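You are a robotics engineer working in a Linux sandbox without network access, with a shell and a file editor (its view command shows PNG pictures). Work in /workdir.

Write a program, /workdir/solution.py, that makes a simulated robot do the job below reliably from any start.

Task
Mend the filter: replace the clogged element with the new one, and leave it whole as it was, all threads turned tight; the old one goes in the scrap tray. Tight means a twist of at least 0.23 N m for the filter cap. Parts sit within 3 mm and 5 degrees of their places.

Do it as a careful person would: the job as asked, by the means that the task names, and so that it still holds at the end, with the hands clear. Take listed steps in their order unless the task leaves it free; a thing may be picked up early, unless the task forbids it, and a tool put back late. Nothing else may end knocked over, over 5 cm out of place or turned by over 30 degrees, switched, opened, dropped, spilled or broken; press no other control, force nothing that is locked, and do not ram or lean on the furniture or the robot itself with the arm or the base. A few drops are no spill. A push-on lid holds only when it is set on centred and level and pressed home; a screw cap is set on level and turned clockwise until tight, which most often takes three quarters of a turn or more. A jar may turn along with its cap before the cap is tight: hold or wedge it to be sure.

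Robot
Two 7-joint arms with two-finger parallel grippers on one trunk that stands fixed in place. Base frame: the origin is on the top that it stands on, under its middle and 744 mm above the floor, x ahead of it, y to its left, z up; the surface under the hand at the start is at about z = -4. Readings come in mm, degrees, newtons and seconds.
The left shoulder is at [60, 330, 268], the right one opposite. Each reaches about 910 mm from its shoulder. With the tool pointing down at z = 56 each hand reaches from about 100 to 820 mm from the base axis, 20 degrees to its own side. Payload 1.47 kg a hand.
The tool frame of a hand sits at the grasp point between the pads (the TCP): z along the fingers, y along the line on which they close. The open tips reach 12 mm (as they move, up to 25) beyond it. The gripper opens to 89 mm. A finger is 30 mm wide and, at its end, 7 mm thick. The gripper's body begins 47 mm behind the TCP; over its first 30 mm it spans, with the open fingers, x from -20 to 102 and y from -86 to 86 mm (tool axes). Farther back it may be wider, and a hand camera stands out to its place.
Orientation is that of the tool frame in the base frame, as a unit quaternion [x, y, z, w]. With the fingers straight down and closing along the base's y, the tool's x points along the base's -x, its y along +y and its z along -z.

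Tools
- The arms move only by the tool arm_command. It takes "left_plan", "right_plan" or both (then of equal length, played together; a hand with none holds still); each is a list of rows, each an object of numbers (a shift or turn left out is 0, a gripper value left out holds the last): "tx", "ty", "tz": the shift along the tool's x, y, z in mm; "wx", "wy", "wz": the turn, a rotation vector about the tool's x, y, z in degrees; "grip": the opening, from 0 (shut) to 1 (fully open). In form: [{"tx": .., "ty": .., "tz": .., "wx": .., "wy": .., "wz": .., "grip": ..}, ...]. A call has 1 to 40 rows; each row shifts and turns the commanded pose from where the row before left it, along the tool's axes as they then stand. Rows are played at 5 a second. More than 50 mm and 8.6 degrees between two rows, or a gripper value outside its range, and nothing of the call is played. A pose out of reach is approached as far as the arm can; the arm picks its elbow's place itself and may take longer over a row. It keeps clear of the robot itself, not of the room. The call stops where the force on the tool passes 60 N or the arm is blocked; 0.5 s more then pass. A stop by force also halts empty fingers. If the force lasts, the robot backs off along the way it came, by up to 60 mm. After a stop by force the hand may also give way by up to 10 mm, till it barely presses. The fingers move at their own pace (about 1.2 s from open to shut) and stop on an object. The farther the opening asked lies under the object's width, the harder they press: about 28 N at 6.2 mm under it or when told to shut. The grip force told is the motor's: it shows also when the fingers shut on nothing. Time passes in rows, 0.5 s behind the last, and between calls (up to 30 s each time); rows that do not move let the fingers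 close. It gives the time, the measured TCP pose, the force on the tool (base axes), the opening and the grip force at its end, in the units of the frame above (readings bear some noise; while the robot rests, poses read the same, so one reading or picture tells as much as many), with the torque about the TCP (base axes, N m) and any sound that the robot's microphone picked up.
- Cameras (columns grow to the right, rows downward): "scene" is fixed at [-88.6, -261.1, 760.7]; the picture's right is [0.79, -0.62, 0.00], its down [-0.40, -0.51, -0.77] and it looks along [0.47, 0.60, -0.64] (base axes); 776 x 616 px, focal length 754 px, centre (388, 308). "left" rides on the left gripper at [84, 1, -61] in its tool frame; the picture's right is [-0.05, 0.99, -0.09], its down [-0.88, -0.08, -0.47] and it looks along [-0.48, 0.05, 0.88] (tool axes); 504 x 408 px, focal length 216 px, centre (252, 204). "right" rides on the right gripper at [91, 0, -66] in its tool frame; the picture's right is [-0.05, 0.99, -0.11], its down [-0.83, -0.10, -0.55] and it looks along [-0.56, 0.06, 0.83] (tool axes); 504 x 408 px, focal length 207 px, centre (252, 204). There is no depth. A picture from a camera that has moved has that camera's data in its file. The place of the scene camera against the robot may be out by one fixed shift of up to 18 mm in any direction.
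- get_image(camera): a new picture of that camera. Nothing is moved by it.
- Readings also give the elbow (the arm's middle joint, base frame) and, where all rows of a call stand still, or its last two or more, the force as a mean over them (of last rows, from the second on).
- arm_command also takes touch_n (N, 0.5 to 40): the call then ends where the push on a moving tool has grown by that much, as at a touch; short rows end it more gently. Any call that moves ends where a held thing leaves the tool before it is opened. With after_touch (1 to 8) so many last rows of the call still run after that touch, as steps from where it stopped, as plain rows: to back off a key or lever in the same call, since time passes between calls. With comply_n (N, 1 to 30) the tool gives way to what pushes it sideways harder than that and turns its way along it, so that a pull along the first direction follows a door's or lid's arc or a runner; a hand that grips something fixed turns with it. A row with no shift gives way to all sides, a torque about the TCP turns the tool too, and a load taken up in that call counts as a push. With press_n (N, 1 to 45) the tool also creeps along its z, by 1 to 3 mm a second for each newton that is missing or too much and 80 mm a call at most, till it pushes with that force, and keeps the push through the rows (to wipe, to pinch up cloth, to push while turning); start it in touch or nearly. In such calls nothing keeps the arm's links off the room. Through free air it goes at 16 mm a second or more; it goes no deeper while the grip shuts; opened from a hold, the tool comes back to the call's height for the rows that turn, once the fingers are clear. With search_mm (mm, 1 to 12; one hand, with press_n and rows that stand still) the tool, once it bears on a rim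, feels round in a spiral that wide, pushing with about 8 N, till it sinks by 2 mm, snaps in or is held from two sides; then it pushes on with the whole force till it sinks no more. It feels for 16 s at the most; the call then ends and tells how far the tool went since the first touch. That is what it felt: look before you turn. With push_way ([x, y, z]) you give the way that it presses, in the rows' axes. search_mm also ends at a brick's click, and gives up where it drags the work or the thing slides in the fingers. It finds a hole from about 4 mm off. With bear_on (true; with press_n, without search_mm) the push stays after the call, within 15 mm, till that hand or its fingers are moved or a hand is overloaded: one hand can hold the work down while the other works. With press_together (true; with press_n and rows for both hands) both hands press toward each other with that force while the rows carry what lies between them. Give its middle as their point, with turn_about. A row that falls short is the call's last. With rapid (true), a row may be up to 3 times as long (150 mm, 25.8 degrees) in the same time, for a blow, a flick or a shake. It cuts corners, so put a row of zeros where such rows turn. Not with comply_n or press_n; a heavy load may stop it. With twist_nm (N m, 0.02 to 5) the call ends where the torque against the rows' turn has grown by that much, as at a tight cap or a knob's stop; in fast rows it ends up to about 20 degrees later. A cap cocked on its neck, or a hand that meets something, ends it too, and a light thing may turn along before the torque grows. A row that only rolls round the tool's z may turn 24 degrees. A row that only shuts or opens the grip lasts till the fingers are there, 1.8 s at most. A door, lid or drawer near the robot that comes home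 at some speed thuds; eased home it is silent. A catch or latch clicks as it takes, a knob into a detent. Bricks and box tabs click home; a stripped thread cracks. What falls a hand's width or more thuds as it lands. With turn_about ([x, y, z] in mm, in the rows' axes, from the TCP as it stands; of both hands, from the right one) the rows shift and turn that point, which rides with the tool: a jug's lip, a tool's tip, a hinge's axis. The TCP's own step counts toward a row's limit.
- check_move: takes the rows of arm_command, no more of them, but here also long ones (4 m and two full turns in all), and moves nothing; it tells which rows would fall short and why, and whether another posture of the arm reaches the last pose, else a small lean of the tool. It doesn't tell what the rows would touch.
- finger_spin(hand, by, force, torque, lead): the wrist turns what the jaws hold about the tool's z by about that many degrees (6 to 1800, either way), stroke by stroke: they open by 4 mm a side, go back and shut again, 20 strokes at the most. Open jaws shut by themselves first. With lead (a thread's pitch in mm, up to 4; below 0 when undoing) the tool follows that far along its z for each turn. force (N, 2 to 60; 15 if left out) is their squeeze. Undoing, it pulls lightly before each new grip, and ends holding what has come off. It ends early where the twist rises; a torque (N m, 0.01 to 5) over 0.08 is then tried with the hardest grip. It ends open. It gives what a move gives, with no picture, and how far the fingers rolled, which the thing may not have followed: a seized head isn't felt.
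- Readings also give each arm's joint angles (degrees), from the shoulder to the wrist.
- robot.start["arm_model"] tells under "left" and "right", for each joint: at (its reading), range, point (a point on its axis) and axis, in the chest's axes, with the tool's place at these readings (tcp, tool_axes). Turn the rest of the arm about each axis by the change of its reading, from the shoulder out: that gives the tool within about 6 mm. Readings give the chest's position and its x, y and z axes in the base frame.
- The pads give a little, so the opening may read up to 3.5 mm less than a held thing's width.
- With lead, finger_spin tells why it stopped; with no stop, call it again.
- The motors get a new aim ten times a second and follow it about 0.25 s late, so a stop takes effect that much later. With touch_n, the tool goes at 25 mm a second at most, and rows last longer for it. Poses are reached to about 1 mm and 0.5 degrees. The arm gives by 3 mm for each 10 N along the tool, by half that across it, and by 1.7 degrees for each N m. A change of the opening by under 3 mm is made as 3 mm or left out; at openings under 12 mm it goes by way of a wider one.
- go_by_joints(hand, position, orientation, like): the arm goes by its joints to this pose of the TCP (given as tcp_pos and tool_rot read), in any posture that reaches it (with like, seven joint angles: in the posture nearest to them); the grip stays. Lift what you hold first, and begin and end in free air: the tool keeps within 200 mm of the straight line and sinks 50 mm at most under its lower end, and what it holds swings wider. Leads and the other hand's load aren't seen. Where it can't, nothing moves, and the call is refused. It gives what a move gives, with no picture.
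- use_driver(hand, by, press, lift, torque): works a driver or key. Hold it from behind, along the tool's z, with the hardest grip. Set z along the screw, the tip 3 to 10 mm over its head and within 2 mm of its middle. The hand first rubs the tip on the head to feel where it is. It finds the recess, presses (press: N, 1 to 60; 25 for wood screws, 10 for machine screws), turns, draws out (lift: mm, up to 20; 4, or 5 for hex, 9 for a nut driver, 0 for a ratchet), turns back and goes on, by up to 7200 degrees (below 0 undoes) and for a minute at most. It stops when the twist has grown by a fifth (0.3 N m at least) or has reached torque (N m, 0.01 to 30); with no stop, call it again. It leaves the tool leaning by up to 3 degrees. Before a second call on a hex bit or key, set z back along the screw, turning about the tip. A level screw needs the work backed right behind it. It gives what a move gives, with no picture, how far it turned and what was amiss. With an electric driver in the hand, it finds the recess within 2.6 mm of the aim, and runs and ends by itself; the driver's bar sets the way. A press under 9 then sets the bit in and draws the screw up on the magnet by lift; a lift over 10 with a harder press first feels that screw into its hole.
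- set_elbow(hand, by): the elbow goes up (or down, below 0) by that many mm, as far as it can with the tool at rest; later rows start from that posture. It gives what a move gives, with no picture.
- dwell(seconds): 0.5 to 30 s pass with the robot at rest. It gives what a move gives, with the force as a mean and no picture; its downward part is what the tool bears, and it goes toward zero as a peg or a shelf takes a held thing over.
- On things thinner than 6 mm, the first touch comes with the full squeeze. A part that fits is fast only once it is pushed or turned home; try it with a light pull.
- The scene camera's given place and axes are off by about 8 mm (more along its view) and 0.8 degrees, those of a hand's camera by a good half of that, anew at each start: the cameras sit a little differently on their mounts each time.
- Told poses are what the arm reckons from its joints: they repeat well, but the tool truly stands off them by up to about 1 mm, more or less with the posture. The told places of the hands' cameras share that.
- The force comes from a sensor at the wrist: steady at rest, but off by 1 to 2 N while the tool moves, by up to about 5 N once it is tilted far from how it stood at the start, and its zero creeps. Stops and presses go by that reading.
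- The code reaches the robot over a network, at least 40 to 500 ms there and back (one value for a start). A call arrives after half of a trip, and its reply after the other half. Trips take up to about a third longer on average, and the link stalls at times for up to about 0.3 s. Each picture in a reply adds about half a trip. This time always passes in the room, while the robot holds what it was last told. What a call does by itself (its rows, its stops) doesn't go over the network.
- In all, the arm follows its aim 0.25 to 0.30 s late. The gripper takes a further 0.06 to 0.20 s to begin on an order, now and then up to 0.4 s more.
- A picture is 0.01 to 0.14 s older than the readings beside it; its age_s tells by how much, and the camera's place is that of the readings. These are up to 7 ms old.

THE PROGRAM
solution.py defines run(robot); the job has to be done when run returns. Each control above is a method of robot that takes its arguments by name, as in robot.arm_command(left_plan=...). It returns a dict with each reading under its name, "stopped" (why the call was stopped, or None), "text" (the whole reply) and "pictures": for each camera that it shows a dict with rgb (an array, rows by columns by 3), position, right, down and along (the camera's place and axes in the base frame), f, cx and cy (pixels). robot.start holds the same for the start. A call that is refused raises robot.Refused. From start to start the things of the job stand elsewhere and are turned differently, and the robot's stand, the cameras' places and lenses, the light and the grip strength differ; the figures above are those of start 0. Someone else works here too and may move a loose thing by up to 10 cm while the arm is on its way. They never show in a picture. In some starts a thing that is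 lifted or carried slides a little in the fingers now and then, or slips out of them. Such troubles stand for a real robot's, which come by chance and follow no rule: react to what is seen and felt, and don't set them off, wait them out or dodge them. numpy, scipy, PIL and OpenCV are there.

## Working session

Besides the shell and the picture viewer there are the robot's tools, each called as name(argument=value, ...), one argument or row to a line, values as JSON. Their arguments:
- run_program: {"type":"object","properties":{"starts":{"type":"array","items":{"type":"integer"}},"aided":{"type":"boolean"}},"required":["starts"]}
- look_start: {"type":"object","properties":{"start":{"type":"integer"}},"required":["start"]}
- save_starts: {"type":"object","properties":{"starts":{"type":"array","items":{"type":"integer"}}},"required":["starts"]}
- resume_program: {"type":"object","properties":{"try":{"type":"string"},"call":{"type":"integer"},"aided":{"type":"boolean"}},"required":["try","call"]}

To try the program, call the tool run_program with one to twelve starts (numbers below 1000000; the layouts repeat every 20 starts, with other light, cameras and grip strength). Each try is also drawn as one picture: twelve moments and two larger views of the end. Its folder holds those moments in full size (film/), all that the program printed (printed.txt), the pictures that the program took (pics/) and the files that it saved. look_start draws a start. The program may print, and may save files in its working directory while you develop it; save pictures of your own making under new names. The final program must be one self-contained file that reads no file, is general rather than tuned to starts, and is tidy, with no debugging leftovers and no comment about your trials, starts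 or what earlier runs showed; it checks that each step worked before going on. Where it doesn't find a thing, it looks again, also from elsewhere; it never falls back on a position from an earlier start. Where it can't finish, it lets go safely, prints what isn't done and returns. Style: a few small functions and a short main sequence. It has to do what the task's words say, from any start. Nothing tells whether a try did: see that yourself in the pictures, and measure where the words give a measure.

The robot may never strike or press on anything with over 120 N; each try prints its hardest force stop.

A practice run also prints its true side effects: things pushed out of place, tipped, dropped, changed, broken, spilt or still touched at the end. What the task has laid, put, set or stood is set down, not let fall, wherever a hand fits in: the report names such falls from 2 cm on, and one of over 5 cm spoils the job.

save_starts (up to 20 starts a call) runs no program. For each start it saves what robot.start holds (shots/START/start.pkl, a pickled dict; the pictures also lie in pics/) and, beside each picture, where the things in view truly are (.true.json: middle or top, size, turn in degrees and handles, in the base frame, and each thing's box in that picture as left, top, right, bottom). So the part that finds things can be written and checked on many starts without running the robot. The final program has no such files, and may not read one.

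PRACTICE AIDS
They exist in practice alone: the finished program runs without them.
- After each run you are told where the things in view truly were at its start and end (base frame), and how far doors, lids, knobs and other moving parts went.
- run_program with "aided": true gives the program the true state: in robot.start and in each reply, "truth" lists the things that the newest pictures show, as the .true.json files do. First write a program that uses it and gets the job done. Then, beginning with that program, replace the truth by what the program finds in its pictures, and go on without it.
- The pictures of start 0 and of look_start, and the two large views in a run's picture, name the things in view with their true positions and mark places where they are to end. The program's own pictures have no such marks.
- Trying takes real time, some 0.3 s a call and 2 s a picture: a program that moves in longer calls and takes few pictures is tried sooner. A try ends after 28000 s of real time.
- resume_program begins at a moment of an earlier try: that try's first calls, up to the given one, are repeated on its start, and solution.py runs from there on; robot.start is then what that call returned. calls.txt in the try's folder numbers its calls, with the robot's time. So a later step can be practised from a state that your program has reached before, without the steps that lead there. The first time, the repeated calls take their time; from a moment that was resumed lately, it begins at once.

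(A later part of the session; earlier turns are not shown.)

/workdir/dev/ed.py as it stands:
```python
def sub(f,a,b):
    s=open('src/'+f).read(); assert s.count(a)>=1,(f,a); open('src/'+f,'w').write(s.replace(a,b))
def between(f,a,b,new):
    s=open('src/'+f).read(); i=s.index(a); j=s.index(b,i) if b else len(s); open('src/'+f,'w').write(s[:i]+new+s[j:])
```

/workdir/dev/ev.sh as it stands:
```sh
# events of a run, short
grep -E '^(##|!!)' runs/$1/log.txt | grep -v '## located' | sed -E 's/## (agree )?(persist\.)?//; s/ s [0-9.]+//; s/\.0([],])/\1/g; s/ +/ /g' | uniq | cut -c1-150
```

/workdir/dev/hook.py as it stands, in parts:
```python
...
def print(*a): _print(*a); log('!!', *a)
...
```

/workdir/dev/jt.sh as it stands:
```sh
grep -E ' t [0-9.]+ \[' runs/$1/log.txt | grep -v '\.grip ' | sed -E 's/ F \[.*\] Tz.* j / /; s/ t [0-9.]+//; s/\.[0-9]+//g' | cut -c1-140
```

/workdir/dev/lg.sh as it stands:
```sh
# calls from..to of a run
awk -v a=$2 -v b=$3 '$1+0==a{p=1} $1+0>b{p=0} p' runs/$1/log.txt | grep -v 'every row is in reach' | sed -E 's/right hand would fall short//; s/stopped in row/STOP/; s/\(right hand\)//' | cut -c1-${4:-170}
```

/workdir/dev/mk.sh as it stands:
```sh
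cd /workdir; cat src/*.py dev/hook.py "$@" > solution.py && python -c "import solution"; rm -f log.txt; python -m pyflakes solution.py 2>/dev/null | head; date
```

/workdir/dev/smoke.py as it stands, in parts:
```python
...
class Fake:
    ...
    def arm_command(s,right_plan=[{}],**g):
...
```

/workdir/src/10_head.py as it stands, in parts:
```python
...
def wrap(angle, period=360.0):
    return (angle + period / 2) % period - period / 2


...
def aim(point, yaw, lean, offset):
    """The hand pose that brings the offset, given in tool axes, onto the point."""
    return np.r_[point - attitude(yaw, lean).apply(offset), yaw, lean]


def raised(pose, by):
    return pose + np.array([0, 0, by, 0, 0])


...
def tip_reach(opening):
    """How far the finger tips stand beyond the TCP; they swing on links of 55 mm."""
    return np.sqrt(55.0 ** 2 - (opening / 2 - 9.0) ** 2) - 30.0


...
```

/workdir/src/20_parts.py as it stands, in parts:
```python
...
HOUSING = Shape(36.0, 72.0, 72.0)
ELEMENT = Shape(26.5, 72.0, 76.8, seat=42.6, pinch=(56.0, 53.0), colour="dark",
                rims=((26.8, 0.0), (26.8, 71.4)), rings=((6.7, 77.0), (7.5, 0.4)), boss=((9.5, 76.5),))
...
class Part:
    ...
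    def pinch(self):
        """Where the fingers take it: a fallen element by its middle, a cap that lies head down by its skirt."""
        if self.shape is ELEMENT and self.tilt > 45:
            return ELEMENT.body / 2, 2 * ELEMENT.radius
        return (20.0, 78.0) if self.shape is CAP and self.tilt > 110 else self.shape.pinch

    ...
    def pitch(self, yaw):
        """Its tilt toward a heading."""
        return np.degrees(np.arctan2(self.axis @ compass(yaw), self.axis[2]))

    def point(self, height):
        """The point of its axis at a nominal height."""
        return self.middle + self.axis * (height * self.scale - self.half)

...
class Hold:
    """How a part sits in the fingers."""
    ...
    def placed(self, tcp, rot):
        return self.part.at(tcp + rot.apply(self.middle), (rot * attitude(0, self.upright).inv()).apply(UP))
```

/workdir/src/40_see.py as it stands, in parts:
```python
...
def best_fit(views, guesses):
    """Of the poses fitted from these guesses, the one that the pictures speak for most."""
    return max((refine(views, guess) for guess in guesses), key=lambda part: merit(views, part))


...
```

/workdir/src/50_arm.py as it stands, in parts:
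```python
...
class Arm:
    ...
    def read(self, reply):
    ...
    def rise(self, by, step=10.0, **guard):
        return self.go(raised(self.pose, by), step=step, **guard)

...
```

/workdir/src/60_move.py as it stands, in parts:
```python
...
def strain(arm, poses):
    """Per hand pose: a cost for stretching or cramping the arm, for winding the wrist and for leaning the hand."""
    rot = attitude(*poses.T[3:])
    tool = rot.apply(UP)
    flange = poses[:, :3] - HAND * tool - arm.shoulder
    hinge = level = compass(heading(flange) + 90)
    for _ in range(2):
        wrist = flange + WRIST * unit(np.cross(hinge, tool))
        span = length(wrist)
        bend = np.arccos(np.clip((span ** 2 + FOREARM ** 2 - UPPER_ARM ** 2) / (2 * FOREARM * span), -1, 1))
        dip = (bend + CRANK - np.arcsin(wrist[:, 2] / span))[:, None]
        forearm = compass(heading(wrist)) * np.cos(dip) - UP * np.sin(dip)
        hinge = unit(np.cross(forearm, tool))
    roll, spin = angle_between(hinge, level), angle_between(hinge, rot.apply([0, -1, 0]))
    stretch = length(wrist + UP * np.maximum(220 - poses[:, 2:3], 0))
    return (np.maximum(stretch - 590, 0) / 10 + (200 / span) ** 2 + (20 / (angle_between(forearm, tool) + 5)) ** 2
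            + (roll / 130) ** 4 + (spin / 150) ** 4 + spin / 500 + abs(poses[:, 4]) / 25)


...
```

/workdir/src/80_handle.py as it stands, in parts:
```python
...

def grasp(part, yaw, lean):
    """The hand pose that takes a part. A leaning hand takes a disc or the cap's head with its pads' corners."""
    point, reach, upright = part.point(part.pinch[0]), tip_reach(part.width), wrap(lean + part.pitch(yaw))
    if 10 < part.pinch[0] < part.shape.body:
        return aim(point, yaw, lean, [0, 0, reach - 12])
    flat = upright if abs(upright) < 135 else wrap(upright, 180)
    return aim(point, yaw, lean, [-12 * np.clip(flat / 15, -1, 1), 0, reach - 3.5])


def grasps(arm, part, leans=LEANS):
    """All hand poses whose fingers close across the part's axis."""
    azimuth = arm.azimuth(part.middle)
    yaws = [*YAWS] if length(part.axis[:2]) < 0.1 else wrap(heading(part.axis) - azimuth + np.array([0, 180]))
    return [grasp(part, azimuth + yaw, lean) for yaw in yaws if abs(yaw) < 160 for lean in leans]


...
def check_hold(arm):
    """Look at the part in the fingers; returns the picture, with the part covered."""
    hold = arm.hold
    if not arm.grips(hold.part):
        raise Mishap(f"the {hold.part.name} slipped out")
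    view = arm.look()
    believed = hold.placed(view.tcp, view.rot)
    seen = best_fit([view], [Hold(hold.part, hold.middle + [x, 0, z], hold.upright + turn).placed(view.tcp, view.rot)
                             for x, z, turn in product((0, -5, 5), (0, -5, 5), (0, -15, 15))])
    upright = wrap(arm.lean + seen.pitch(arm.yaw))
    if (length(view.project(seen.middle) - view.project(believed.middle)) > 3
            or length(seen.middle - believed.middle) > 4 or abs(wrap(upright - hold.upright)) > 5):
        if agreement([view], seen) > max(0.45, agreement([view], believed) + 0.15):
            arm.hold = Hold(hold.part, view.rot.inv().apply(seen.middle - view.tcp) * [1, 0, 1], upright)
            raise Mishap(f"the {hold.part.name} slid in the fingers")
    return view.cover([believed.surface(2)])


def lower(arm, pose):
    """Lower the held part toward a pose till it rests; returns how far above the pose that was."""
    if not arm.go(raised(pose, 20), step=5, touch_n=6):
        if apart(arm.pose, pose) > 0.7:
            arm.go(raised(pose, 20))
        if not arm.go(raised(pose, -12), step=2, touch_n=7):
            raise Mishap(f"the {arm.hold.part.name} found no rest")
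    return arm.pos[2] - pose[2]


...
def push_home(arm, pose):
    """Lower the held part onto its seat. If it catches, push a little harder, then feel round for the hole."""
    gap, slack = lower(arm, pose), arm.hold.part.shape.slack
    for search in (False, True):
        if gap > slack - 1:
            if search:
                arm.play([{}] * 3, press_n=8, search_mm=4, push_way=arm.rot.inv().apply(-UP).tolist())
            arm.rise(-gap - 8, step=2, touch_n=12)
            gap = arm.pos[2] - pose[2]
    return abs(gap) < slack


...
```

```bash
cd /workdir && ls runs/021_start109/*.png; python - <<'E'
import cv2,glob,numpy as np
fs=sorted(glob.glob('/workdir/runs/021_start109/map*.png'))
ims=[cv2.resize(cv2.imread(f),None,fx=1.5,fy=1.5,interpolation=0) for f in fs[1:4]]
f=cv2.imread(sorted(glob.glob('/workdir/runs/021_start109/film/*'))[5])
f=cv2.resize(f,None,fx=ims[0].shape[0]/f.shape[0],fy=ims[0].shape[0]/f.shape[0])
cv2.imwrite('/workdir/pics/t.png',np.hstack(ims+[f]))
E
```

```text
runs/021_start109/film.png
runs/021_start109/map013.png
runs/021_start109/map091.png
runs/021_start109/map129.png
runs/021_start109/map166.png
runs/021_start109/map327.png
```

View /workdir/pics/t.png

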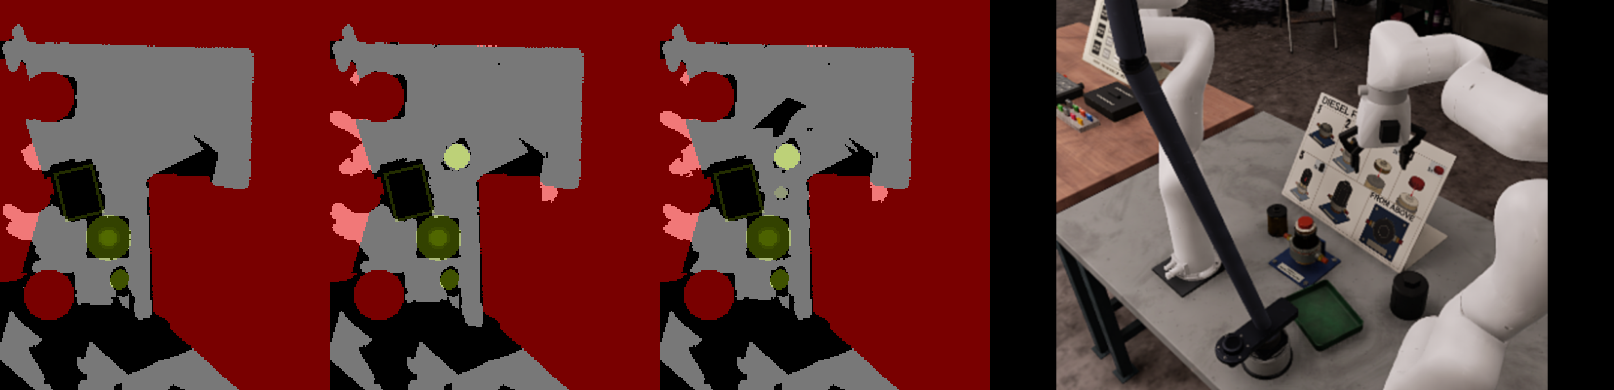

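```bash
cd /workdir && grep -n 'check_hold' runs/021_start100/log.txt | grep PIC; bash dev/lg.sh 021_start100 246 276 175 | grep -v CHECK; bash dev/ev.sh 021_start101 | grep -B3 -A4 'slid'
```

```text
104:97 take_off.set_aside.check_hold PIC
144:132 take_off.set_aside.check_hold PIC
183:166 take_off.set_aside.check_hold PIC
225:203 scrap.check_hold PIC
267:240 install.check_hold PIC
276:246 install.set_aside.check_hold PIC
287:253 install.set_aside.check_hold PIC
296:259 install.set_aside.check_hold PIC
351:307 install.check_hold PIC
360:313 install.set_aside.check_hold PIC
415:361 install.check_hold PIC
460:401 install.check_hold PIC
501:437 install.check_hold PIC
540:471 install.check_hold PIC
246 install.set_aside.check_hold PIC
## agree install.set_aside.check_hold new element foot [379.42 289.59 104.25] tilt 8.7 s 0.938 A 0.61 | true ([373.0, 288.0], [92.0, 177.0], 11)
## agree install.set_aside.check_hold new element foot [379.86 289.78 121.91] tilt 0.2 s 0.938 A 0.46 | true ([373.0, 288.0], [92.0, 177.0], 11)
247 set_aside.set_down.lower t 408.3 [364.2, 285.1, 87.5] F [-0.7, -0.4, 0.4] Tz 0.01 w 49.1 26.5 j [73, 41, -7, 88, -26, 37, 70] STOP 23 : the force on the tool change 
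## lower 27.6 [ 0.54  0.31 27.6 ]
!! Trying again: something is in the way of the new element
248 regain.grips.grip t 409.2 [364.2, 285.2, 87.5] F [-0.7, -0.4, 0.3] Tz 0.02 w 49.1 27.2 j [73, 41, -7, 88, -26, 37, 70]  
250 install.set_aside.approach t 412.8 [364.4, 285.5, 180.4] F [-0.9, -0.3, -0.1] Tz 0.01 w 49.1 26.5 j [72, 34, -5, 85, -24, 47, 65]  
251 install.set_aside.approach t 415.3 [255.7, 393.2, 179.2] F [-0.8, -0.5, -0.5] Tz -0.04 w 49.1 26.4 j [62, 43, 18, 75, -19, 39, 11]  
252 check_hold.grips.grip t 416.1 [255.6, 393.3, 179.3] F [-0.6, -0.5, -0.4] Tz -0.02 w 49.1 26.0 j [62, 43, 18, 75, -19, 39, 11]  
253 install.set_aside.check_hold PIC
## agree install.set_aside.check_hold new element foot [260.3  408.16  92.31] tilt 9.2 s 0.938 A 0.93 | true ([259.0, 403.0], [86.0, 169.0], 9)
## agree install.set_aside.check_hold new element foot [260.76 410.45 115.22] tilt 0.5 s 0.938 A 0.19 | true ([259.0, 403.0], [86.0, 169.0], 9)
!! Trying again: the new element slid in the fingers
254 regain.grips.grip t 417.6 [255.6, 393.3, 179.4] F [-0.9, -0.6, -0.4] Tz -0.04 w 49.1 27.0 j [62, 43, 18, 75, -19, 39, 11]  
256 install.set_aside.approach t 419.8 [255.2, 393.5, 206.7] F [-1.0, -0.4, -0.5] Tz -0.06 w 49.1 26.9 j [62, 42, 19, 72, -18, 43, 9]  
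257 install.set_aside.approach t 422.0 [379.7, 288.7, 205.8] F [-1.0, -0.2, -0.2] Tz -0.03 w 49.1 26.1 j [41, 39, 28, 75, -10, 55, -26]  
258 check_hold.grips.grip t 422.9 [379.9, 288.6, 205.7] F [-0.6, 0.0, -0.4] Tz -0.01 w 49.1 26.8 j [41, 39, 28, 75, -10, 55, -26]  
259 install.set_aside.check_hold PIC
260 set_aside.set_down.lower t 428.6 [379.9, 288.6, 104.8] F [-0.6, -0.1, -0.4] Tz -0.01 w 49.1 26.9 j [42, 45, 25, 82, -13, 43, -26]  
261 set_aside.set_down.lower t 432.1 [380.2, 289.5, 85.0] F [-0.8, -0.1, 0.4] Tz -0.03 w 49.1 27.0 j [42, 47, 25, 82, -13, 41, -26] STOP 14 : the force on the tool change 
## lower 0.97 [0.16 0.45 0.97]
262 set_down.release.grip t 433.8 [380.3, 289.5, 84.9] F [-0.7, -0.1, 0.0] Tz -0.02 w 63.2 0.1 j [42, 47, 25, 82, -13, 41, -26]  
263 set_aside.set_down.release t 435.6 [380.1, 283.1, 123.8] F [-0.6, -0.2, -0.2] Tz -0.02 w 63.2 0.1 j [41, 43, 26, 83, -12, 44, -27]  
265 locate.inspect.approach t 436.9 [380.4, 283.8, 141.0] F [-0.6, -0.2, -0.2] Tz -0.03 w 63.2 0.0 j [40, 42, 27, 81, -11, 47, -27]  
266 locate.inspect.approach t 440.2 [333.8, 201.2, 143.5] F [-0.2, 0.2, 0.2] Tz 0.0 w 63.2 0.0 j [30, 36, 43, 91, -26, 63, -104]  
267 locate.inspect.grip t 441.6 [333.9, 201.2, 143.5] F [-0.2, 0.3, 0.1] Tz 0.0 w 88.9 0.1 j [30, 36, 43, 91, -26, 63, -104]  
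268 install.locate.inspect PIC
269 inspect.approach.recentre t 446.1 [309.0, -20.7, 350.3] F [-0.2, 0.4, 0.2] Tz 0.0 w 88.9 0.0 j [12, -19, 32, 113, 10, 84, -9]  
270 approach.recentre.unwind t 447.7 [310.0, -20.1, 349.5] F [-0.1, 0.2, 0.3] Tz 0.01 w 88.9 0.0 j [49, -15, 1, 113, 0, 82, 0]  
272 locate.inspect.approach t 450.4 [334.7, 202.1, 144.6] F [-0.1, 0.2, 0.0] Tz 0.01 w 88.9 0.0 j [56, 29, 9, 91, -5, 60, 3]  
273 install.locate.inspect PIC
275 locate.inspect.approach t 454.6 [335.5, 201.8, 145.3] F [0.0, 0.3, 0.2] Tz 0.0 w 88.9 0.1 j [72, 30, -12, 91, 7, 60, 116]  
276 install.locate.inspect PIC
## agree install.locate new element foot [380.85 290.31  -3.32] tilt 0.2 s 0.938 A 0.92 | true ([381.0, 291.0], [-4.0, 68.0], 0)
## located new element foot [380.9  290.81  -4.26] tilt 0.0 s 0.938 | true ([381.0, 291.0], [-4.0, 68.0], 0)
take_off.locate cap foot [245.34 57.31 61.7 ] tilt 0.2 A 0.87 | true ([245, 57], [60, 157], 0)
take_off.set_aside.check_hold cap foot [359.67 191.06 156.36] tilt 0.8 A 0.92 | true ([359, 190], [154, 252], 1)
take_off.set_aside.check_hold cap foot [359.29 190.61 160.06] tilt 0.2 A 0.47 | true ([359, 190], [154, 252], 1)
!! Trying again: the cap slid in the fingers
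lower 1.37 [-0.5 0.52 1.37]
take_off.locate cap foot [359.46 189.98 0.54] tilt 0.3 A 0.84 | true ([359, 189], [-1, 96], 0)
take_off.locate retainer foot [245.18 57.11 123.02] tilt 1.0 A 0.97 | true ([245, 57], [123, 136], 0)
lower -0.93 [ 0.09 0.2 -0.93]
```

```bash
cd /workdir && cat > solution.py <<'E'
def run(robot):
    def say(r): print(r['t'], r['right_tcp_pos'], r['right_force'], r['right_gripper_width'], (r['stopped'] or '')[:110])
    for step in (2, 2, 2, 1, 1, 3):
        r = robot.arm_command(right_plan=[{'tz': step}] * int(32 / step) + [{}], touch_n=7); say(r)
        if step == 2: print(r['text'][:900]) if 'limit' in r['text'] else None
        say(robot.arm_command(right_plan=[{'tz': -5}] * 4 + [{}]))
E
```

```text
(no output)
```

resume_program(
  try="021_start109",
  call=325,
  aided=true,
)

```text
start 109: the program ran to its end; ended at 708 s after 12 calls; force stops 1, the hardest at 60 N; side effects: diesel retainer is still touched; picture: runs/022_start109/film.png
truly, at the start (base frame, mm): new element middle [291.0, 277.0, 32.0], turned -120.0 degrees; filter cap middle [258.0, 139.0, 106.0], turned -88.0 degrees; diesel scrap top [160.0, -12.0, -2.0], turned -104.0 degrees; leaflet middle [500.0, 159.0, 133.0], turned -92.0 degrees; scrap tray middle [160.0, -12.0, 6.0], turned -104.0 degrees
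truly, at the end (base frame, mm): new element middle [258.0, 140.0, 75.0], turned 178.0 degrees; strainer middle [258.0, 140.0, 117.0], turned -119.0 degrees; retainer middle [258.0, 140.0, 147.0], turned -137.0 degrees; filter cap middle [320.0, -130.0, 43.0], turned -43.0 degrees; clogged element middle [160.0, -10.0, 36.0], turned -127.0 degrees; diesel scrap top [160.0, -12.0, -2.0], turned -104.0 degrees; scrap tray middle [160.0, -12.0, 6.0], turned -104.0 degrees; leaflet middle [500.0, 159.0, 133.0], turned -92.0 degrees
673.5 [258.3, 139.3, 148.0] [1.1, 0.8, 0.8] 36.0 stopped in row 13 (right hand): the force on the tool passed its limit at 60 N (the readings are from after th
t: 673.5
left_tcp_pos: [298.0, 732.4, 390.7]
left_tool_rot: [-0.002, 1.0, 0.001, 0.001]
left_force: [0.5, -0.2, -0.3]
left_wrist_torque: [0.02, 0.08, 0.01]
left_gripper_width: 88.8
left_gripper_force: 0.0
left_joint angles: [-146.4, -7.9, 80.8, 91.1, 7.9, 90.0, 114.5]
left_elbow: [115.1, 355.0, 559.1]
right_tcp_pos: [258.3, 139.3, 148.0]
right_tool_rot: [0.832, 0.554, -0.002, 0.0]
right_force: [1.1, 0.8, 0.8]
right_wrist_torque: [-0.09, 0.15, -0.01]
right_gripper_width: 36.0
right_gripper_force: 27.9
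right_joint angles: [67.0, 12.7, 0.1, 114.8, 0.1, 52.6, -0.3]
right_elbow: [105.0, -224.0, 542.0]
right joints allow a turn about the tool's z of: [180.0, -180.0]
chest position: [-0.0, 0.1, 267.9]
chest axes: [[1.0, 0.0, 0.0], [0.0, 1.0, 0.0], [0.0, 0.0, 1.0]]
stops so far: 1, the hardest at 60 N
stopped in row 13 (right hand): the force on the tool passed its limit at 60 N (the readings ar
675.4 [258.7, 139.4, 168.9] [1.4, 0.6, 0.5] 36.0 
679.1 [259.1, 140.3, 148.0] [1.3, 0.4, 2.7] 36.0 stopped in row 14 (right hand): the force on the tool changed by as much as was asked; the commanded pose now 
681.1 [259.1, 139.7, 167.8] [1.2, 0.6, 0.6] 36.0 
684.9 [258.7, 140.5, 147.9] [1.4, 0.4, 0.9] 36.0 stopped in row 14 (right hand): the force on the tool changed by as much as was asked; the commanded pose now 
686.8 [258.4, 140.2, 167.4] [1.1, 0.5, 0.3] 36.0 
692.9 [258.8, 140.4, 147.3] [1.4, 0.6, 1.5] 36.0 stopped in row 26 (right hand): the force on the tool changed by as much as was asked; the commanded pose now 
694.7 [258.3, 140.1, 167.0] [1.0, 0.7, 0.5] 36.0 
700.9 [258.5, 140.6, 147.1] [1.1, 0.7, 1.4] 36.0 stopped in row 26 (right hand): the force on the tool changed by as much as was asked; the commanded pose now 
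702.8 [258.4, 140.2, 167.2] [1.1, 0.7, 0.2] 36.0 
705.6 [258.6, 140.6, 147.0] [1.4, 0.8, 1.2] 36.0 stopped in row 10 (right hand): the force on the tool changed by as much as was asked; the commanded pose now 
707.6 [258.4, 140.1, 166.9] [1.3, 0.8, 0.3] 36.0
```

```bash
cd /workdir && cat > solution.py <<'E'
def run(robot):
    def say(r): print(r['t'], r['right_tcp_pos'], r['right_force'], r['right_gripper_width'], (r['stopped'] or '')[30:90], [k for k in r if 'sound' in k or 'hear' in k])
    robot.arm_command(right_plan=[{'tz': 2}] * 6 + [{}], touch_n=7)
    for k in range(14):
        r = robot.arm_command(right_plan=[{'tz': 0.4}] * 2 + [{}], touch_n=7); say(r)
        if r['stopped']: break
E
```

```text
(no output)
```

resume_program(
  try="021_start109",
  call=325,
  aided=true,
)

```text
start 109: the program ran to its end; ended at 694 s after 15 calls; force stops 0; side effects: diesel retainer is still touched; picture: runs/023_start109/film.png
truly, at the start (base frame, mm): new element middle [291.0, 277.0, 32.0], turned -120.0 degrees; filter cap middle [258.0, 139.0, 106.0], turned -88.0 degrees; diesel scrap top [160.0, -12.0, -2.0], turned -104.0 degrees; leaflet middle [500.0, 159.0, 133.0], turned -92.0 degrees; scrap tray middle [160.0, -12.0, 6.0], turned -104.0 degrees
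truly, at the end (base frame, mm): new element middle [258.0, 140.0, 75.0], turned 178.0 degrees; strainer middle [259.0, 139.0, 117.0], turned -119.0 degrees; retainer middle [258.0, 140.0, 127.0], turned -137.0 degrees; filter cap middle [320.0, -130.0, 43.0], turned -43.0 degrees; clogged element middle [160.0, -10.0, 36.0], turned -127.0 degrees; diesel scrap top [160.0, -12.0, -2.0], turned -104.0 degrees; scrap tray middle [160.0, -12.0, 6.0], turned -104.0 degrees; leaflet middle [500.0, 159.0, 133.0], turned -92.0 degrees
674.0 [258.3, 139.3, 155.5] [1.2, 0.8, 0.8] 36.5  []
675.6 [258.2, 139.5, 154.5] [1.3, 0.7, 0.7] 36.5  []
677.2 [258.2, 139.5, 154.7] [1.2, 0.7, 0.8] 36.5  []
678.7 [258.4, 139.4, 153.4] [1.3, 0.8, 0.7] 36.5  []
680.2 [258.1, 139.5, 152.5] [1.2, 0.5, 0.7] 36.5  []
681.7 [258.2, 139.5, 151.4] [1.2, 0.7, 0.6] 36.5  []
683.3 [258.2, 139.5, 151.5] [1.2, 0.7, 0.6] 36.5  []
684.9 [258.4, 139.6, 150.9] [1.8, 0.5, 2.0] 36.5  []
686.4 [258.3, 139.2, 148.8] [1.1, 0.7, 0.8] 36.5  []
687.9 [258.5, 139.5, 148.4] [1.5, 0.8, 1.7] 36.5  []
689.4 [258.5, 139.5, 148.4] [1.4, 0.8, 1.8] 36.5  []
690.9 [258.5, 139.6, 148.4] [1.2, 0.5, 3.5] 36.5  []
692.5 [258.5, 139.7, 148.4] [1.0, -0.6, 5.5] 36.5  []
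694.0 [258.4, 140.2, 148.3] [0.8, -1.1, 7.5] 36.5  []
```

```bash
cd /workdir && cat > solution.py <<'E'
def run(robot):
    def say(r): print(r['t'], r['right_tcp_pos'], r['right_force'], r['right_gripper_width'], (r['stopped'] or '')[30:90])
    for step, dx, dy in ((1, 0, 0), (2, 0.7, 0), (2, -1.4, 0), (2, -0.7, 0), (2, 1.4, 0.7), (2, 0, -1.4), (2, 0, -0.7), (5, 0, 1.4), (5, 1, 0), (5, -2, 0), (5, 1, 1), (5, 0, -2)):
        robot.arm_command(right_plan=[{'tx': dx, 'ty': dy}, {}])
        r = robot.arm_command(right_plan=[{'tz': step}] * int(32 / step) + [{}], touch_n=7); say(r)
        robot.arm_command(right_plan=[{'tz': -5}] * 4 + [{}])
E
```

```text
(no output)
```

resume_program(
  try="021_start109",
  call=325,
  aided=true,
)

```text
start 109: the program ran to its end; ended at 749 s after 36 calls; force stops 0; side effects: diesel retainer is still touched; picture: runs/024_start109/film.png
truly, at the start (base frame, mm): new element middle [291.0, 277.0, 32.0], turned -120.0 degrees; filter cap middle [258.0, 139.0, 106.0], turned -88.0 degrees; diesel scrap top [160.0, -12.0, -2.0], turned -104.0 degrees; leaflet middle [500.0, 159.0, 133.0], turned -92.0 degrees; scrap tray middle [160.0, -12.0, 6.0], turned -104.0 degrees
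truly, at the end (base frame, mm): new element middle [258.0, 139.0, 75.0], turned 178.0 degrees; strainer middle [258.0, 140.0, 117.0], turned -118.0 degrees; retainer middle [259.0, 143.0, 150.0], turned -136.0 degrees; filter cap middle [320.0, -130.0, 43.0], turned -43.0 degrees; clogged element middle [160.0, -10.0, 36.0], turned -127.0 degrees; diesel scrap top [160.0, -12.0, -2.0], turned -104.0 degrees; leaflet middle [500.0, 159.0, 133.0], turned -92.0 degrees; scrap tray middle [160.0, -12.0, 6.0], turned -104.0 degrees
677.8 [258.8, 139.9, 148.4] [1.3, 0.5, 1.8] 36.5 : the force on the tool changed by as much as was asked; the
684.8 [259.0, 140.5, 148.1] [1.2, 0.8, 0.6] 36.0 : the force on the tool changed by as much as was asked; the
691.8 [258.2, 139.6, 147.5] [1.4, 0.7, 1.6] 36.0 : the force on the tool changed by as much as was asked; the
698.6 [258.3, 138.3, 147.1] [1.3, 0.9, 0.8] 36.0 : the force on the tool changed by as much as was asked; the
705.5 [259.4, 139.5, 146.9] [1.2, 0.6, 1.3] 36.0 : the force on the tool changed by as much as was asked; the
712.4 [258.3, 140.5, 146.5] [1.3, 0.7, 0.9] 36.0 : the force on the tool changed by as much as was asked; the
719.2 [257.8, 140.5, 146.4] [1.4, 0.3, 1.3] 36.0 : the force on the tool changed by as much as was asked; the
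725.0 [258.8, 140.5, 146.4] [1.1, 0.8, 0.6] 36.0  the force on the tool changed by as much as was asked; the 
730.4 [258.9, 141.8, 148.4] [1.3, 0.7, 0.4] 36.0  the force on the tool changed by as much as was asked; the 
736.0 [259.2, 141.1, 146.3] [1.1, 0.5, 0.3] 36.0  the force on the tool changed by as much as was asked; the 
741.4 [260.1, 142.4, 148.9] [1.1, 0.7, 0.4] 36.0  the force on the tool changed by as much as was asked; the 
746.9 [259.0, 143.2, 147.9] [1.4, 0.3, 1.4] 36.0  the force on the tool changed by as much as was asked; the
```

```bash
cd /workdir && grep -h 'side effects\|leaflet' runs/019_start7/printed.txt | head -3; ls runs/019_start7 | head -5; bash dev/ev.sh 019_start7 | sed -n '14,40p'; bash dev/lg.sh 019_start7 244 345 150 | grep -v 'CHECK\|PIC\|inspect\|grip' | sed -E 's/ Tz [-0-9.]+//; s/ t [0-9.]+//' | head -50
```

```text
007_take_stock.survey.pkl
009_take_stock.survey.pkl
011_take_stock.survey.pkl
013_take_stock.survey.pkl
032_take_stock.measure_filter.pkl
take_off.locate.locate strainer foot [ 440.16 -229.52 -4.07] tilt 0.4 A 0.92 | true ([440, -229], [-4, 13], 0)
scrap.locate.locate clogged element foot [292.94 32.8 40.26] tilt 0.7 A 0.83 | true ([293, 33], [40, 121], 0)
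!! INJECT slip clogged element [238.6 -52.2 182.9]
!! Trying again: injected slip of the clogged element
scrap.locate.locate clogged element foot [ 225.36 -111.03 -8.25] tilt 76.9 A 0.26 | true ([423, -207], [-17, 63], 90)
scrap.locate.locate clogged element foot [ 447.25 -175.44 22.01] tilt 90.0 A 0.80 | true ([423, -207], [-17, 63], 90)
!! Trying again: the hand met something on its way to the clogged element
scrap.locate.locate clogged element foot [ 447.36 -175.45 22.66] tilt 89.9 A 0.84 | true ([423, -207], [-17, 63], 90)
!! Trying again: the hand met something on its way to the clogged element
scrap.locate.locate clogged element foot [ 447.36 -175.29 22.67] tilt 89.7 A 0.83 | true ([423, -207], [-17, 63], 90)
lower -0.62 [ 0.3 0.19 -0.62]
scrap.locate.locate clogged element foot [ 586.98 -252.59 22.04] tilt 89.4 A 0.88 | true ([580, -292], [-17, 63], 90)
lower 4.48 [ 0.74 -0.83 4.48]
scrap.locate.locate clogged element foot [ 640.9 -410.27 -4.2 ] tilt 0.1 A 0.96 | true ([641, -410], [-4, 77], 0)
!! INJECT slip clogged element [ 641.4 -409.1 174.9]
!! Trying again: injected slip of the clogged element
scrap.locate.locate clogged element foot [ 631.5 -410.27 -4.07] tilt 0.1 A 0.96 | true ([632, -410], [-4, 77], 0)
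!! INJECT slip clogged element [ 632.6 -407.2 183.2]
!! Trying again: injected slip of the clogged element
scrap.locate.locate clogged element foot [ 615.06 -414.78 -4.1 ] tilt 0.1 A 0.97 | true ([616, -415], [-4, 77], 0)
lower 0.1 [0.59 0.24 0.1 ]
scrap.locate.locate clogged element foot [ 169.91 -169.79 -0.18] tilt 0.1 A 0.89 | true ([170, -170], [0, 81], 0)
install.locate.locate new element foot [291.44 236.84 -4.05] tilt 0.0 A 0.93 | true ([291, 237], [-4, 77], 0)
lower 14.14 [ 0.27 0.77 14.14]
install.locate.locate new element foot [292.75 33.58 40.08] tilt 0.2 A 0.88 | true ([293, 34], [40, 121], 0)
install.locate.locate strainer foot [ 457.37 -240.81 -3.9 ] tilt 1.0 A 0.93 | true ([458, -241], [-4, 13], 0)
!! INJECT slip strainer [348.1 -58.7 341.5]
245 pick.approach._play2 [434.8, -243.3, 284.0] F [0.2, 0.4, 0.1] w 88.8 0.1 j [32, -19, -17, 126, -6, 72, -122]  
246 pick.approach._play2 [421.1, -208.2, 283.7] F [0.1, 0.3, 0.1] w 88.8 0.1 j [1, -34, 8, 145, 26, 53, 124]  
248 pick.close_on._play2 [416.8, -212.8, 87.1] F [0.3, 0.7, 0.0] w 76.0 0.1 j [14, -9, 5, 159, 58, 16, 93]  
249 pick.close_on._play2 [416.8, -213.4, 48.1] F [0.1, 0.2, 0.2] w 76.0 0.1 j [17, 0, 4, 156, 79, 13, 74]  
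250 pick.close_on._play2 [420.9, -207.9, 34.8] F [0.4, 0.9, 0.8] w 76.0 0.2 j [18, 4, 5, 153, 87, 11, 66] STOP 8 : the force on the t
251 close_on.rise._play2 [420.2, -208.7, 54.5] F [0.3, 0.6, 0.3] w 76.0 0.1 j [17, -1, 4, 155, 75, 13, 78]  
!! Trying again: the hand met something on its way to the clogged element
## agree scrap.locate.locate clogged element foot [ 447.36 -175.45   22.66] tilt 89.9 s 1.051 A 0.84 | true ([423.0, -207.0], [-17.0, 63.0], 90)
## located clogged element foot [ 447.36 -175.45   22.66] tilt 89.9 s 1.051 | true ([423.0, -207.0], [-17.0, 63.0], 90)
264 pick.approach._play2 [440.2, -251.7, 135.2] F [0.1, 0.4, 0.5] w 88.8 0.0 j [16, -8, -4, 142, -1, 46, -127]  
265 pick.approach._play2 [418.1, -212.3, 136.2] F [0.3, 1.1, -0.5] w 88.8 0.0 j [13, -15, -16, 166, 108, 48, -152]  
267 pick.close_on._play2 [411.3, -220.3, 36.7] F [0.3, 1.1, -0.3] w 76.0 0.3 j [10, 14, -18, 162, 118, 66, -172]  
268 pick.close_on._play2 [415.8, -216.4, 33.8] F [0.9, 1.4, 1.0] w 76.0 0.4 j [11, 15, -18, 161, 119, 67, -173] STOP 5 : the force on 
269 close_on.rise._play2 [414.7, -216.1, 51.9] F [0.8, 1.2, -0.9] w 76.0 0.1 j [11, 9, -18, 162, 117, 62, -169]  
!! Trying again: the hand met something on its way to the clogged element
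## agree scrap.locate.locate clogged element foot [ 447.36 -175.29   22.67] tilt 89.7 s 1.051 A 0.83 | true ([423.0, -207.0], [-17.0, 63.0], 90)
## located clogged element foot [ 447.36 -175.29   22.67] tilt 89.7 s 1.051 | true ([423.0, -207.0], [-17.0, 63.0], 90)
282 pick.approach._play2 [424.5, -205.9, 278.7] F [0.3, 0.1, 0.5] w 88.8 0.1 j [1, -19, 16, 127, 5, 72, 115]  
283 pick.approach._play2 [423.5, -204.7, 278.4] F [0.4, 0.2, 0.2] w 88.8 0.1 j [21, -18, -2, 127, 0, 71, -32]  
285 pick.close_on._play2 [423.6, -204.4, 78.9] F [0.5, 0.1, 0.6] w 76.0 0.0 j [20, -1, -1, 146, 0, 35, -33]  
286 pick.close_on._play2 [423.6, -204.4, 48.6] F [0.4, 0.2, 0.6] w 76.0 0.0 j [20, 4, -1, 147, 0, 29, -33]  
287 pick.close_on._play2 [424.0, -204.2, 32.2] F [0.5, 0.4, 0.4] w 76.0 0.1 j [20, 7, -1, 147, 0, 26, -33]  
290 set_aside.approach._play2 [424.5, -205.0, 261.8] F [0.4, 0.2, -0.7] w 54.8 27.6 j [22, -18, -3, 129, -1, 68, -32]  
291 set_aside.approach._play2 [580.1, -289.8, 261.5] F [0.5, 0.3, -0.8] w 54.8 27.2 j [16, 9, -13, 101, 2, 70, -77]  
294 set_down.lower._play2 [579.2, -287.4, 61.6] F [0.6, 0.3, -0.8] w 54.8 27.3 j [14, 23, -10, 116, 7, 41, -80]  
295 set_down.lower._play2 [579.4, -287.3, 51.7] F [0.6, 0.4, -0.8] w 54.8 27.4 j [14, 24, -9, 116, 7, 39, -80]  
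296 set_down.lower._play2 [580.4, -290.4, 53.2] F [0.5, 0.3, -0.8] w 54.8 26.6 j [13, 24, -9, 116, 7, 40, -80]  
297 set_down.lower._play2 [580.4, -289.3, 32.5] F [0.6, 0.7, 0.5] w 54.8 27.2 j [15, 27, -11, 116, 9, 37, -81] STOP 14 : the force on 
## lower -0.62 [ 0.3   0.19 -0.62]
299 set_down.release._play2 [580.3, -289.9, 73.1] F [0.5, 0.5, 0.4] w 68.4 0.0 j [16, 22, -12, 116, 7, 43, -80]  
## agree scrap.locate.locate clogged element foot [ 586.98 -252.59   22.04] tilt 89.4 s 1.051 A 0.88 | true ([580.0, -292.0], [-17.0, 63.0], 90)
## located clogged element foot [ 586.98 -252.59   22.04] tilt 89.4 s 1.051 | true ([580.0, -292.0], [-17.0, 63.0], 90)
312 pick.approach._play2 [579.8, -289.3, 134.5] F [0.3, 0.5, 0.0] w 88.8 0.2 j [41, 20, -40, 113, 16, 53, 108]  
313 pick.approach._play2 [579.5, -293.6, 134.1] F [0.7, 0.6, -0.1] w 88.8 0.1 j [25, 17, -31, 116, 43, 55, 68]  
315 pick.close_on._play2 [578.1, -299.0, 48.0] F [0.3, 0.7, -0.4] w 76.0 0.1 j [20, 28, -26, 117, 53, 49, 57]  
316 pick.close_on._play2 [579.4, -293.8, 31.4] F [0.4, 0.7, 0.0] w 76.0 0.0 j [20, 30, -25, 117, 55, 47, 56]  
319 set_aside.approach._play2 [579.1, -294.4, 158.4] F [0.3, 0.5, -1.3] w 55.2 27.9 j [25, 15, -33, 115, 40, 58, 71]  
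320 set_aside.approach._play2 [639.0, -419.2, 157.2] F [0.2, 1.0, -2.4] w 54.8 27.2 j [-26, 45, -6, 80, 60, 94, -132]  
323 set_down.lower._play2 [639.2, -419.2, 58.4] F [0.3, 0.9, -2.6] w 54.8 27.8 j [-26, 56, -4, 77, 60, 89, -138]  
324 set_down.lower._play2 [639.5, -419.8, 42.0] F [-0.5, 0.8, -0.7] w 54.8 27.0 j [-27, 58, -4, 76, 60, 89, -139] STOP 12 : the force
## lower 4.48 [ 0.74 -0.83  4.48]
326 set_down.release._play2 [636.8, -437.5, 70.6] F [0.2, 0.9, -1.5] w 68.4 0.1 j [-28, 56, -4, 75, 59, 91, -137]  
## agree scrap.locate.locate clogged element foot [ 640.9  -410.27   -4.2 ] tilt 0.1 s 1.051 A 0.96 | true ([641.0, -410.0], [-4.0, 77.0], 0)
## located clogged element foot [ 640.86 -410.26   -4.36] tilt 0.0 s 1.051 | true ([641.0, -410.0], [-4.0, 77.0], 0)
338 approach.recentre._play2 [310.6, -19.2, 348.9] F [0.6, 0.4, 0.4] w 88.4 0.1 j [91, -19, -33, 112, -10, 84, 9]  
339 approach.recentre.unwind [310.2, -19.6, 349.9] F [0.4, 0.3, 0.2] w 88.4 0.1 j [50, -16, 1, 113, 0, 82, 0]  
341 pick.approach._play2 [640.7, -408.8, 264.2] F [0.7, 0.0, 0.9] w 88.4 0.0 j [20, 21, -27, 88, -6, 70, -101]  
343 pick.close_on._play2 [640.0, -403.6, 83.5] F [0.7, 0.4, 0.6] w 75.6 0.1 j [19, 32, -25, 103, -3, 45, -98]  
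344 pick.close_on._play2 [640.4, -408.5, 63.3] F [0.7, 0.4, 0.6] w 75.6 0.1 j [19, 35, -25, 103, -1, 42, -99]  
```

```bash
cd /workdir && bash dev/ev.sh 019_start7 | sed -n '40,60p'; bash dev/lg.sh 019_start7 484 600 150 | grep -v 'CHECK\|PIC\|inspect\|grip\|##' | sed -E 's/ Tz [-0-9.]+//; s/ t [0-9.]+//; s/._play2//; s/ F \[[^]]*\]//; s/ w [0-9. ]+j/ j/' | head -44
```

```text
!! INJECT slip strainer [348.1 -58.7 341.5]
!! Trying again: injected slip of the strainer
install.locate.locate strainer foot [376.33 -57.31 0.82] tilt 1.4 A 0.78 | true ([377, -57], [-4, 13], 180)
install.locate.locate new element foot [292.12 33.4 40.35] tilt 0.8 A 0.84 | true ([293, 34], [40, 121], 0)
install.locate.locate strainer foot [376.43 -57.29 0.81] tilt 0.8 A 0.81 | true ([377, -57], [-4, 13], 180)
install.check_hold strainer foot [298.78 30.61 311.75] tilt 19.4 A 0.86 | true ([295, 32], [311, 329], 180)
install.check_hold strainer foot [293.51 33.35 314.83] tilt 0.3 A 0.29 | true ([295, 32], [311, 329], 180)
!! Trying again: the strainer slid in the fingers
lower 4.42 [0.38 0.01 4.42]
install.locate.locate strainer foot [294.02 226.49 1.35] tilt 0.8 A 0.73 | true ([300, 230], [-14, 28], 159)
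install.locate.locate new element foot [285.68 34.51 41.27] tilt 5.3 A 0.81 | true ([293, 34], [40, 121], 0)
install.locate.locate strainer foot [294.27 226.86 22.48] tilt 179.1 A 0.80 | true ([300, 230], [-14, 28], 159)
!! Trying again: stopped in row 1 (right hand): the held thing left the tool; the commanded pose is now the measured one
install.locate.locate strainer foot [290.89 208.4 0.72] tilt 0.5 A 0.79 | true ([291, 208], [-5, 14], 180)
install.locate.locate new element foot [292.48 34.13 40.65] tilt 0.2 A 0.86 | true ([293, 34], [40, 121], 0)
install.locate.locate strainer foot [290.85 208.48 0.34] tilt 1.0 A 0.75 | true ([291, 208], [-5, 14], 180)
lower 9.59 [0.07 0.62 9.59]
!! Trying again: the strainer didn't go home
lower 3.9 [0.55 0.63 3.9 ]
install.locate.locate strainer foot [219.98 289.79 1.07] tilt 0.9 A 0.74 | true ([220, 291], [-5, 14], 180)
install.locate.locate new element foot [292.14 33.75 40.6 ] tilt 0.6 A 0.86 | true ([293, 34], [40, 121], 0)
504 approach.recentre [310.5, -20.0, 350.2] j [26, -17, 21, 113, 6, 83, -6]  
505 approach.recentre.unwind [310.2, -20.0, 350.2] j [50, -16, 1, 113, 0, 82, 0]  
507 pick.approach [369.5, -67.3, 335.2] j [64, -52, -28, 169, 8, -4, -31]  
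509 pick.close_on [365.7, -71.7, 135.3] j [130, -49, -110, 175, -10, -57, -54]  
510 pick.close_on [363.7, -75.7, 35.5] j [142, -73, -136, 165, -25, -66, -70]  
511 pick.close_on [368.9, -67.7, 26.9] j [144, -75, -136, 163, -24, -66, -70]  
514 carry_to.approach [369.7, -67.6, 339.7] j [64, -52, -28, 169, 6, -4, -29]  
515 carry_to.approach [369.6, -67.4, 339.3] j [64, -52, -28, 169, 6, -4, -29]  
516 carry_to.approach [283.0, 39.6, 340.4] j [76, 7, 12, 108, -55, 105, 126]  
!! Trying again: the strainer slid in the fingers
521 set_aside.approach [293.2, 226.5, 152.1] j [69, 20, 8, 115, -74, 40, 111]  
524 set_down.lower [292.0, 226.5, 48.8] j [70, 32, 5, 112, -87, 37, 127]  
525 set_down.lower [293.5, 226.8, 48.7] j [70, 32, 5, 112, -87, 37, 127]  
526 set_down.lower [293.1, 227.1, 33.2] j [71, 35, 5, 112, -89, 38, 130] STOP 12 : the force on
528 set_down.release [279.4, 221.0, 66.9] j [71, 29, 6, 115, -85, 39, 126]  
541 approach.recentre [311.2, -20.3, 348.8] j [2, -22, 40, 113, 14, 84, -13]  
542 approach.recentre.unwind [309.8, -20.1, 349.8] j [49, -16, 1, 113, 0, 82, 0]  
561 approach.recentre [309.6, -20.8, 350.1] j [14, -19, 31, 113, 10, 84, -9]  
562 approach.recentre.unwind [309.7, -20.0, 350.1] j [49, -16, 2, 113, 0, 82, 0]  
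567 pick.approach [296.2, 225.9, 133.5] j [73, 34, 3, 88, -29, 66, -68]  
569 pick.close_on [293.1, 227.8, 56.3] j [75, 40, 1, 90, -30, 57, -64]  
570 pick.close_on [296.4, 225.5, 38.6] j [74, 42, 1, 90, -31, 56, -63]  
!! Trying again: STOP 1 : the held thing left the tool; the commanded pose is now the measured one
596 approach.recentre [309.6, -19.7, 348.6] j [94, -20, -35, 113, -11, 83, 10]  
597 approach.recentre.unwind [310.4, -20.1, 349.6] j [50, -15, 1, 113, 0, 83, 0]  
```

```bash
cd /workdir && python - <<'E'
exec(open('dev/ed.py').read())
sub('20_parts.py','pinch=(56.0, 53.0)','pinch=(36.0, 53.0)')
between('20_parts.py','        """Where the fingers take it: a fallen','        return (20.0','''        """Where the fingers take it; a cap that lies head down is taken by its skirt."""
''')
between('80_handle.py','def grasp(','def grasps','''def grasp(part, yaw, lean):
    """The hand pose that takes an element by the end next to the hand, and a disc or a head with the finger tips."""
    height, reach, upright = part.pinch[0], tip_reach(part.width), wrap(lean + part.pitch(yaw))
    if part.shape is ELEMENT:
        height += np.clip(30 * np.cos(np.radians(upright)), -20, 20)
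    if 10 < height < part.shape.body:
        return aim(part.point(height), yaw, lean, [0, 0, reach - 12])
    flat = upright if abs(upright) < 135 else wrap(upright, 180)
    return aim(part.point(height), yaw, lean, [-12 * np.clip(flat / 15, -1, 1), 0, reach - 3.5])


''')
between('80_handle.py','    seen = best_fit([view], [Hold','    upright = wrap(arm.lean + seen','''    slides = product((0, -5, 5), range(-5, 30 if hold.part.shape is ELEMENT else 10, 5), (0, -15, 15))
    seen = best_fit([view], [Hold(hold.part, hold.middle + [x, 0, z], hold.upright + turn).placed(view.tcp, view.rot)
                             for x, z, turn in slides])
''')
sub('80_handle.py','raised(pose, -12), step=2, touch_n=7','raised(pose, -12), step=1, touch_n=7')
sub('80_handle.py','arm.rise(-gap - 8, step=2, touch_n=12)','arm.rise(-gap - 8, step=1, touch_n=12)')
sub('60_move.py','(roll / 130) ** 4','(roll / 115) ** 4')
E
timeout 500 python dev/smoke.py 2 | tail -3; bash dev/mk.sh; rm -rf runs/01[0-3]_* runs/008* runs/02[02-4]_*
```

```text
Trying again: the retainer didn't go home
The filter is mended.
648 calls
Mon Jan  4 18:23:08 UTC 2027
```

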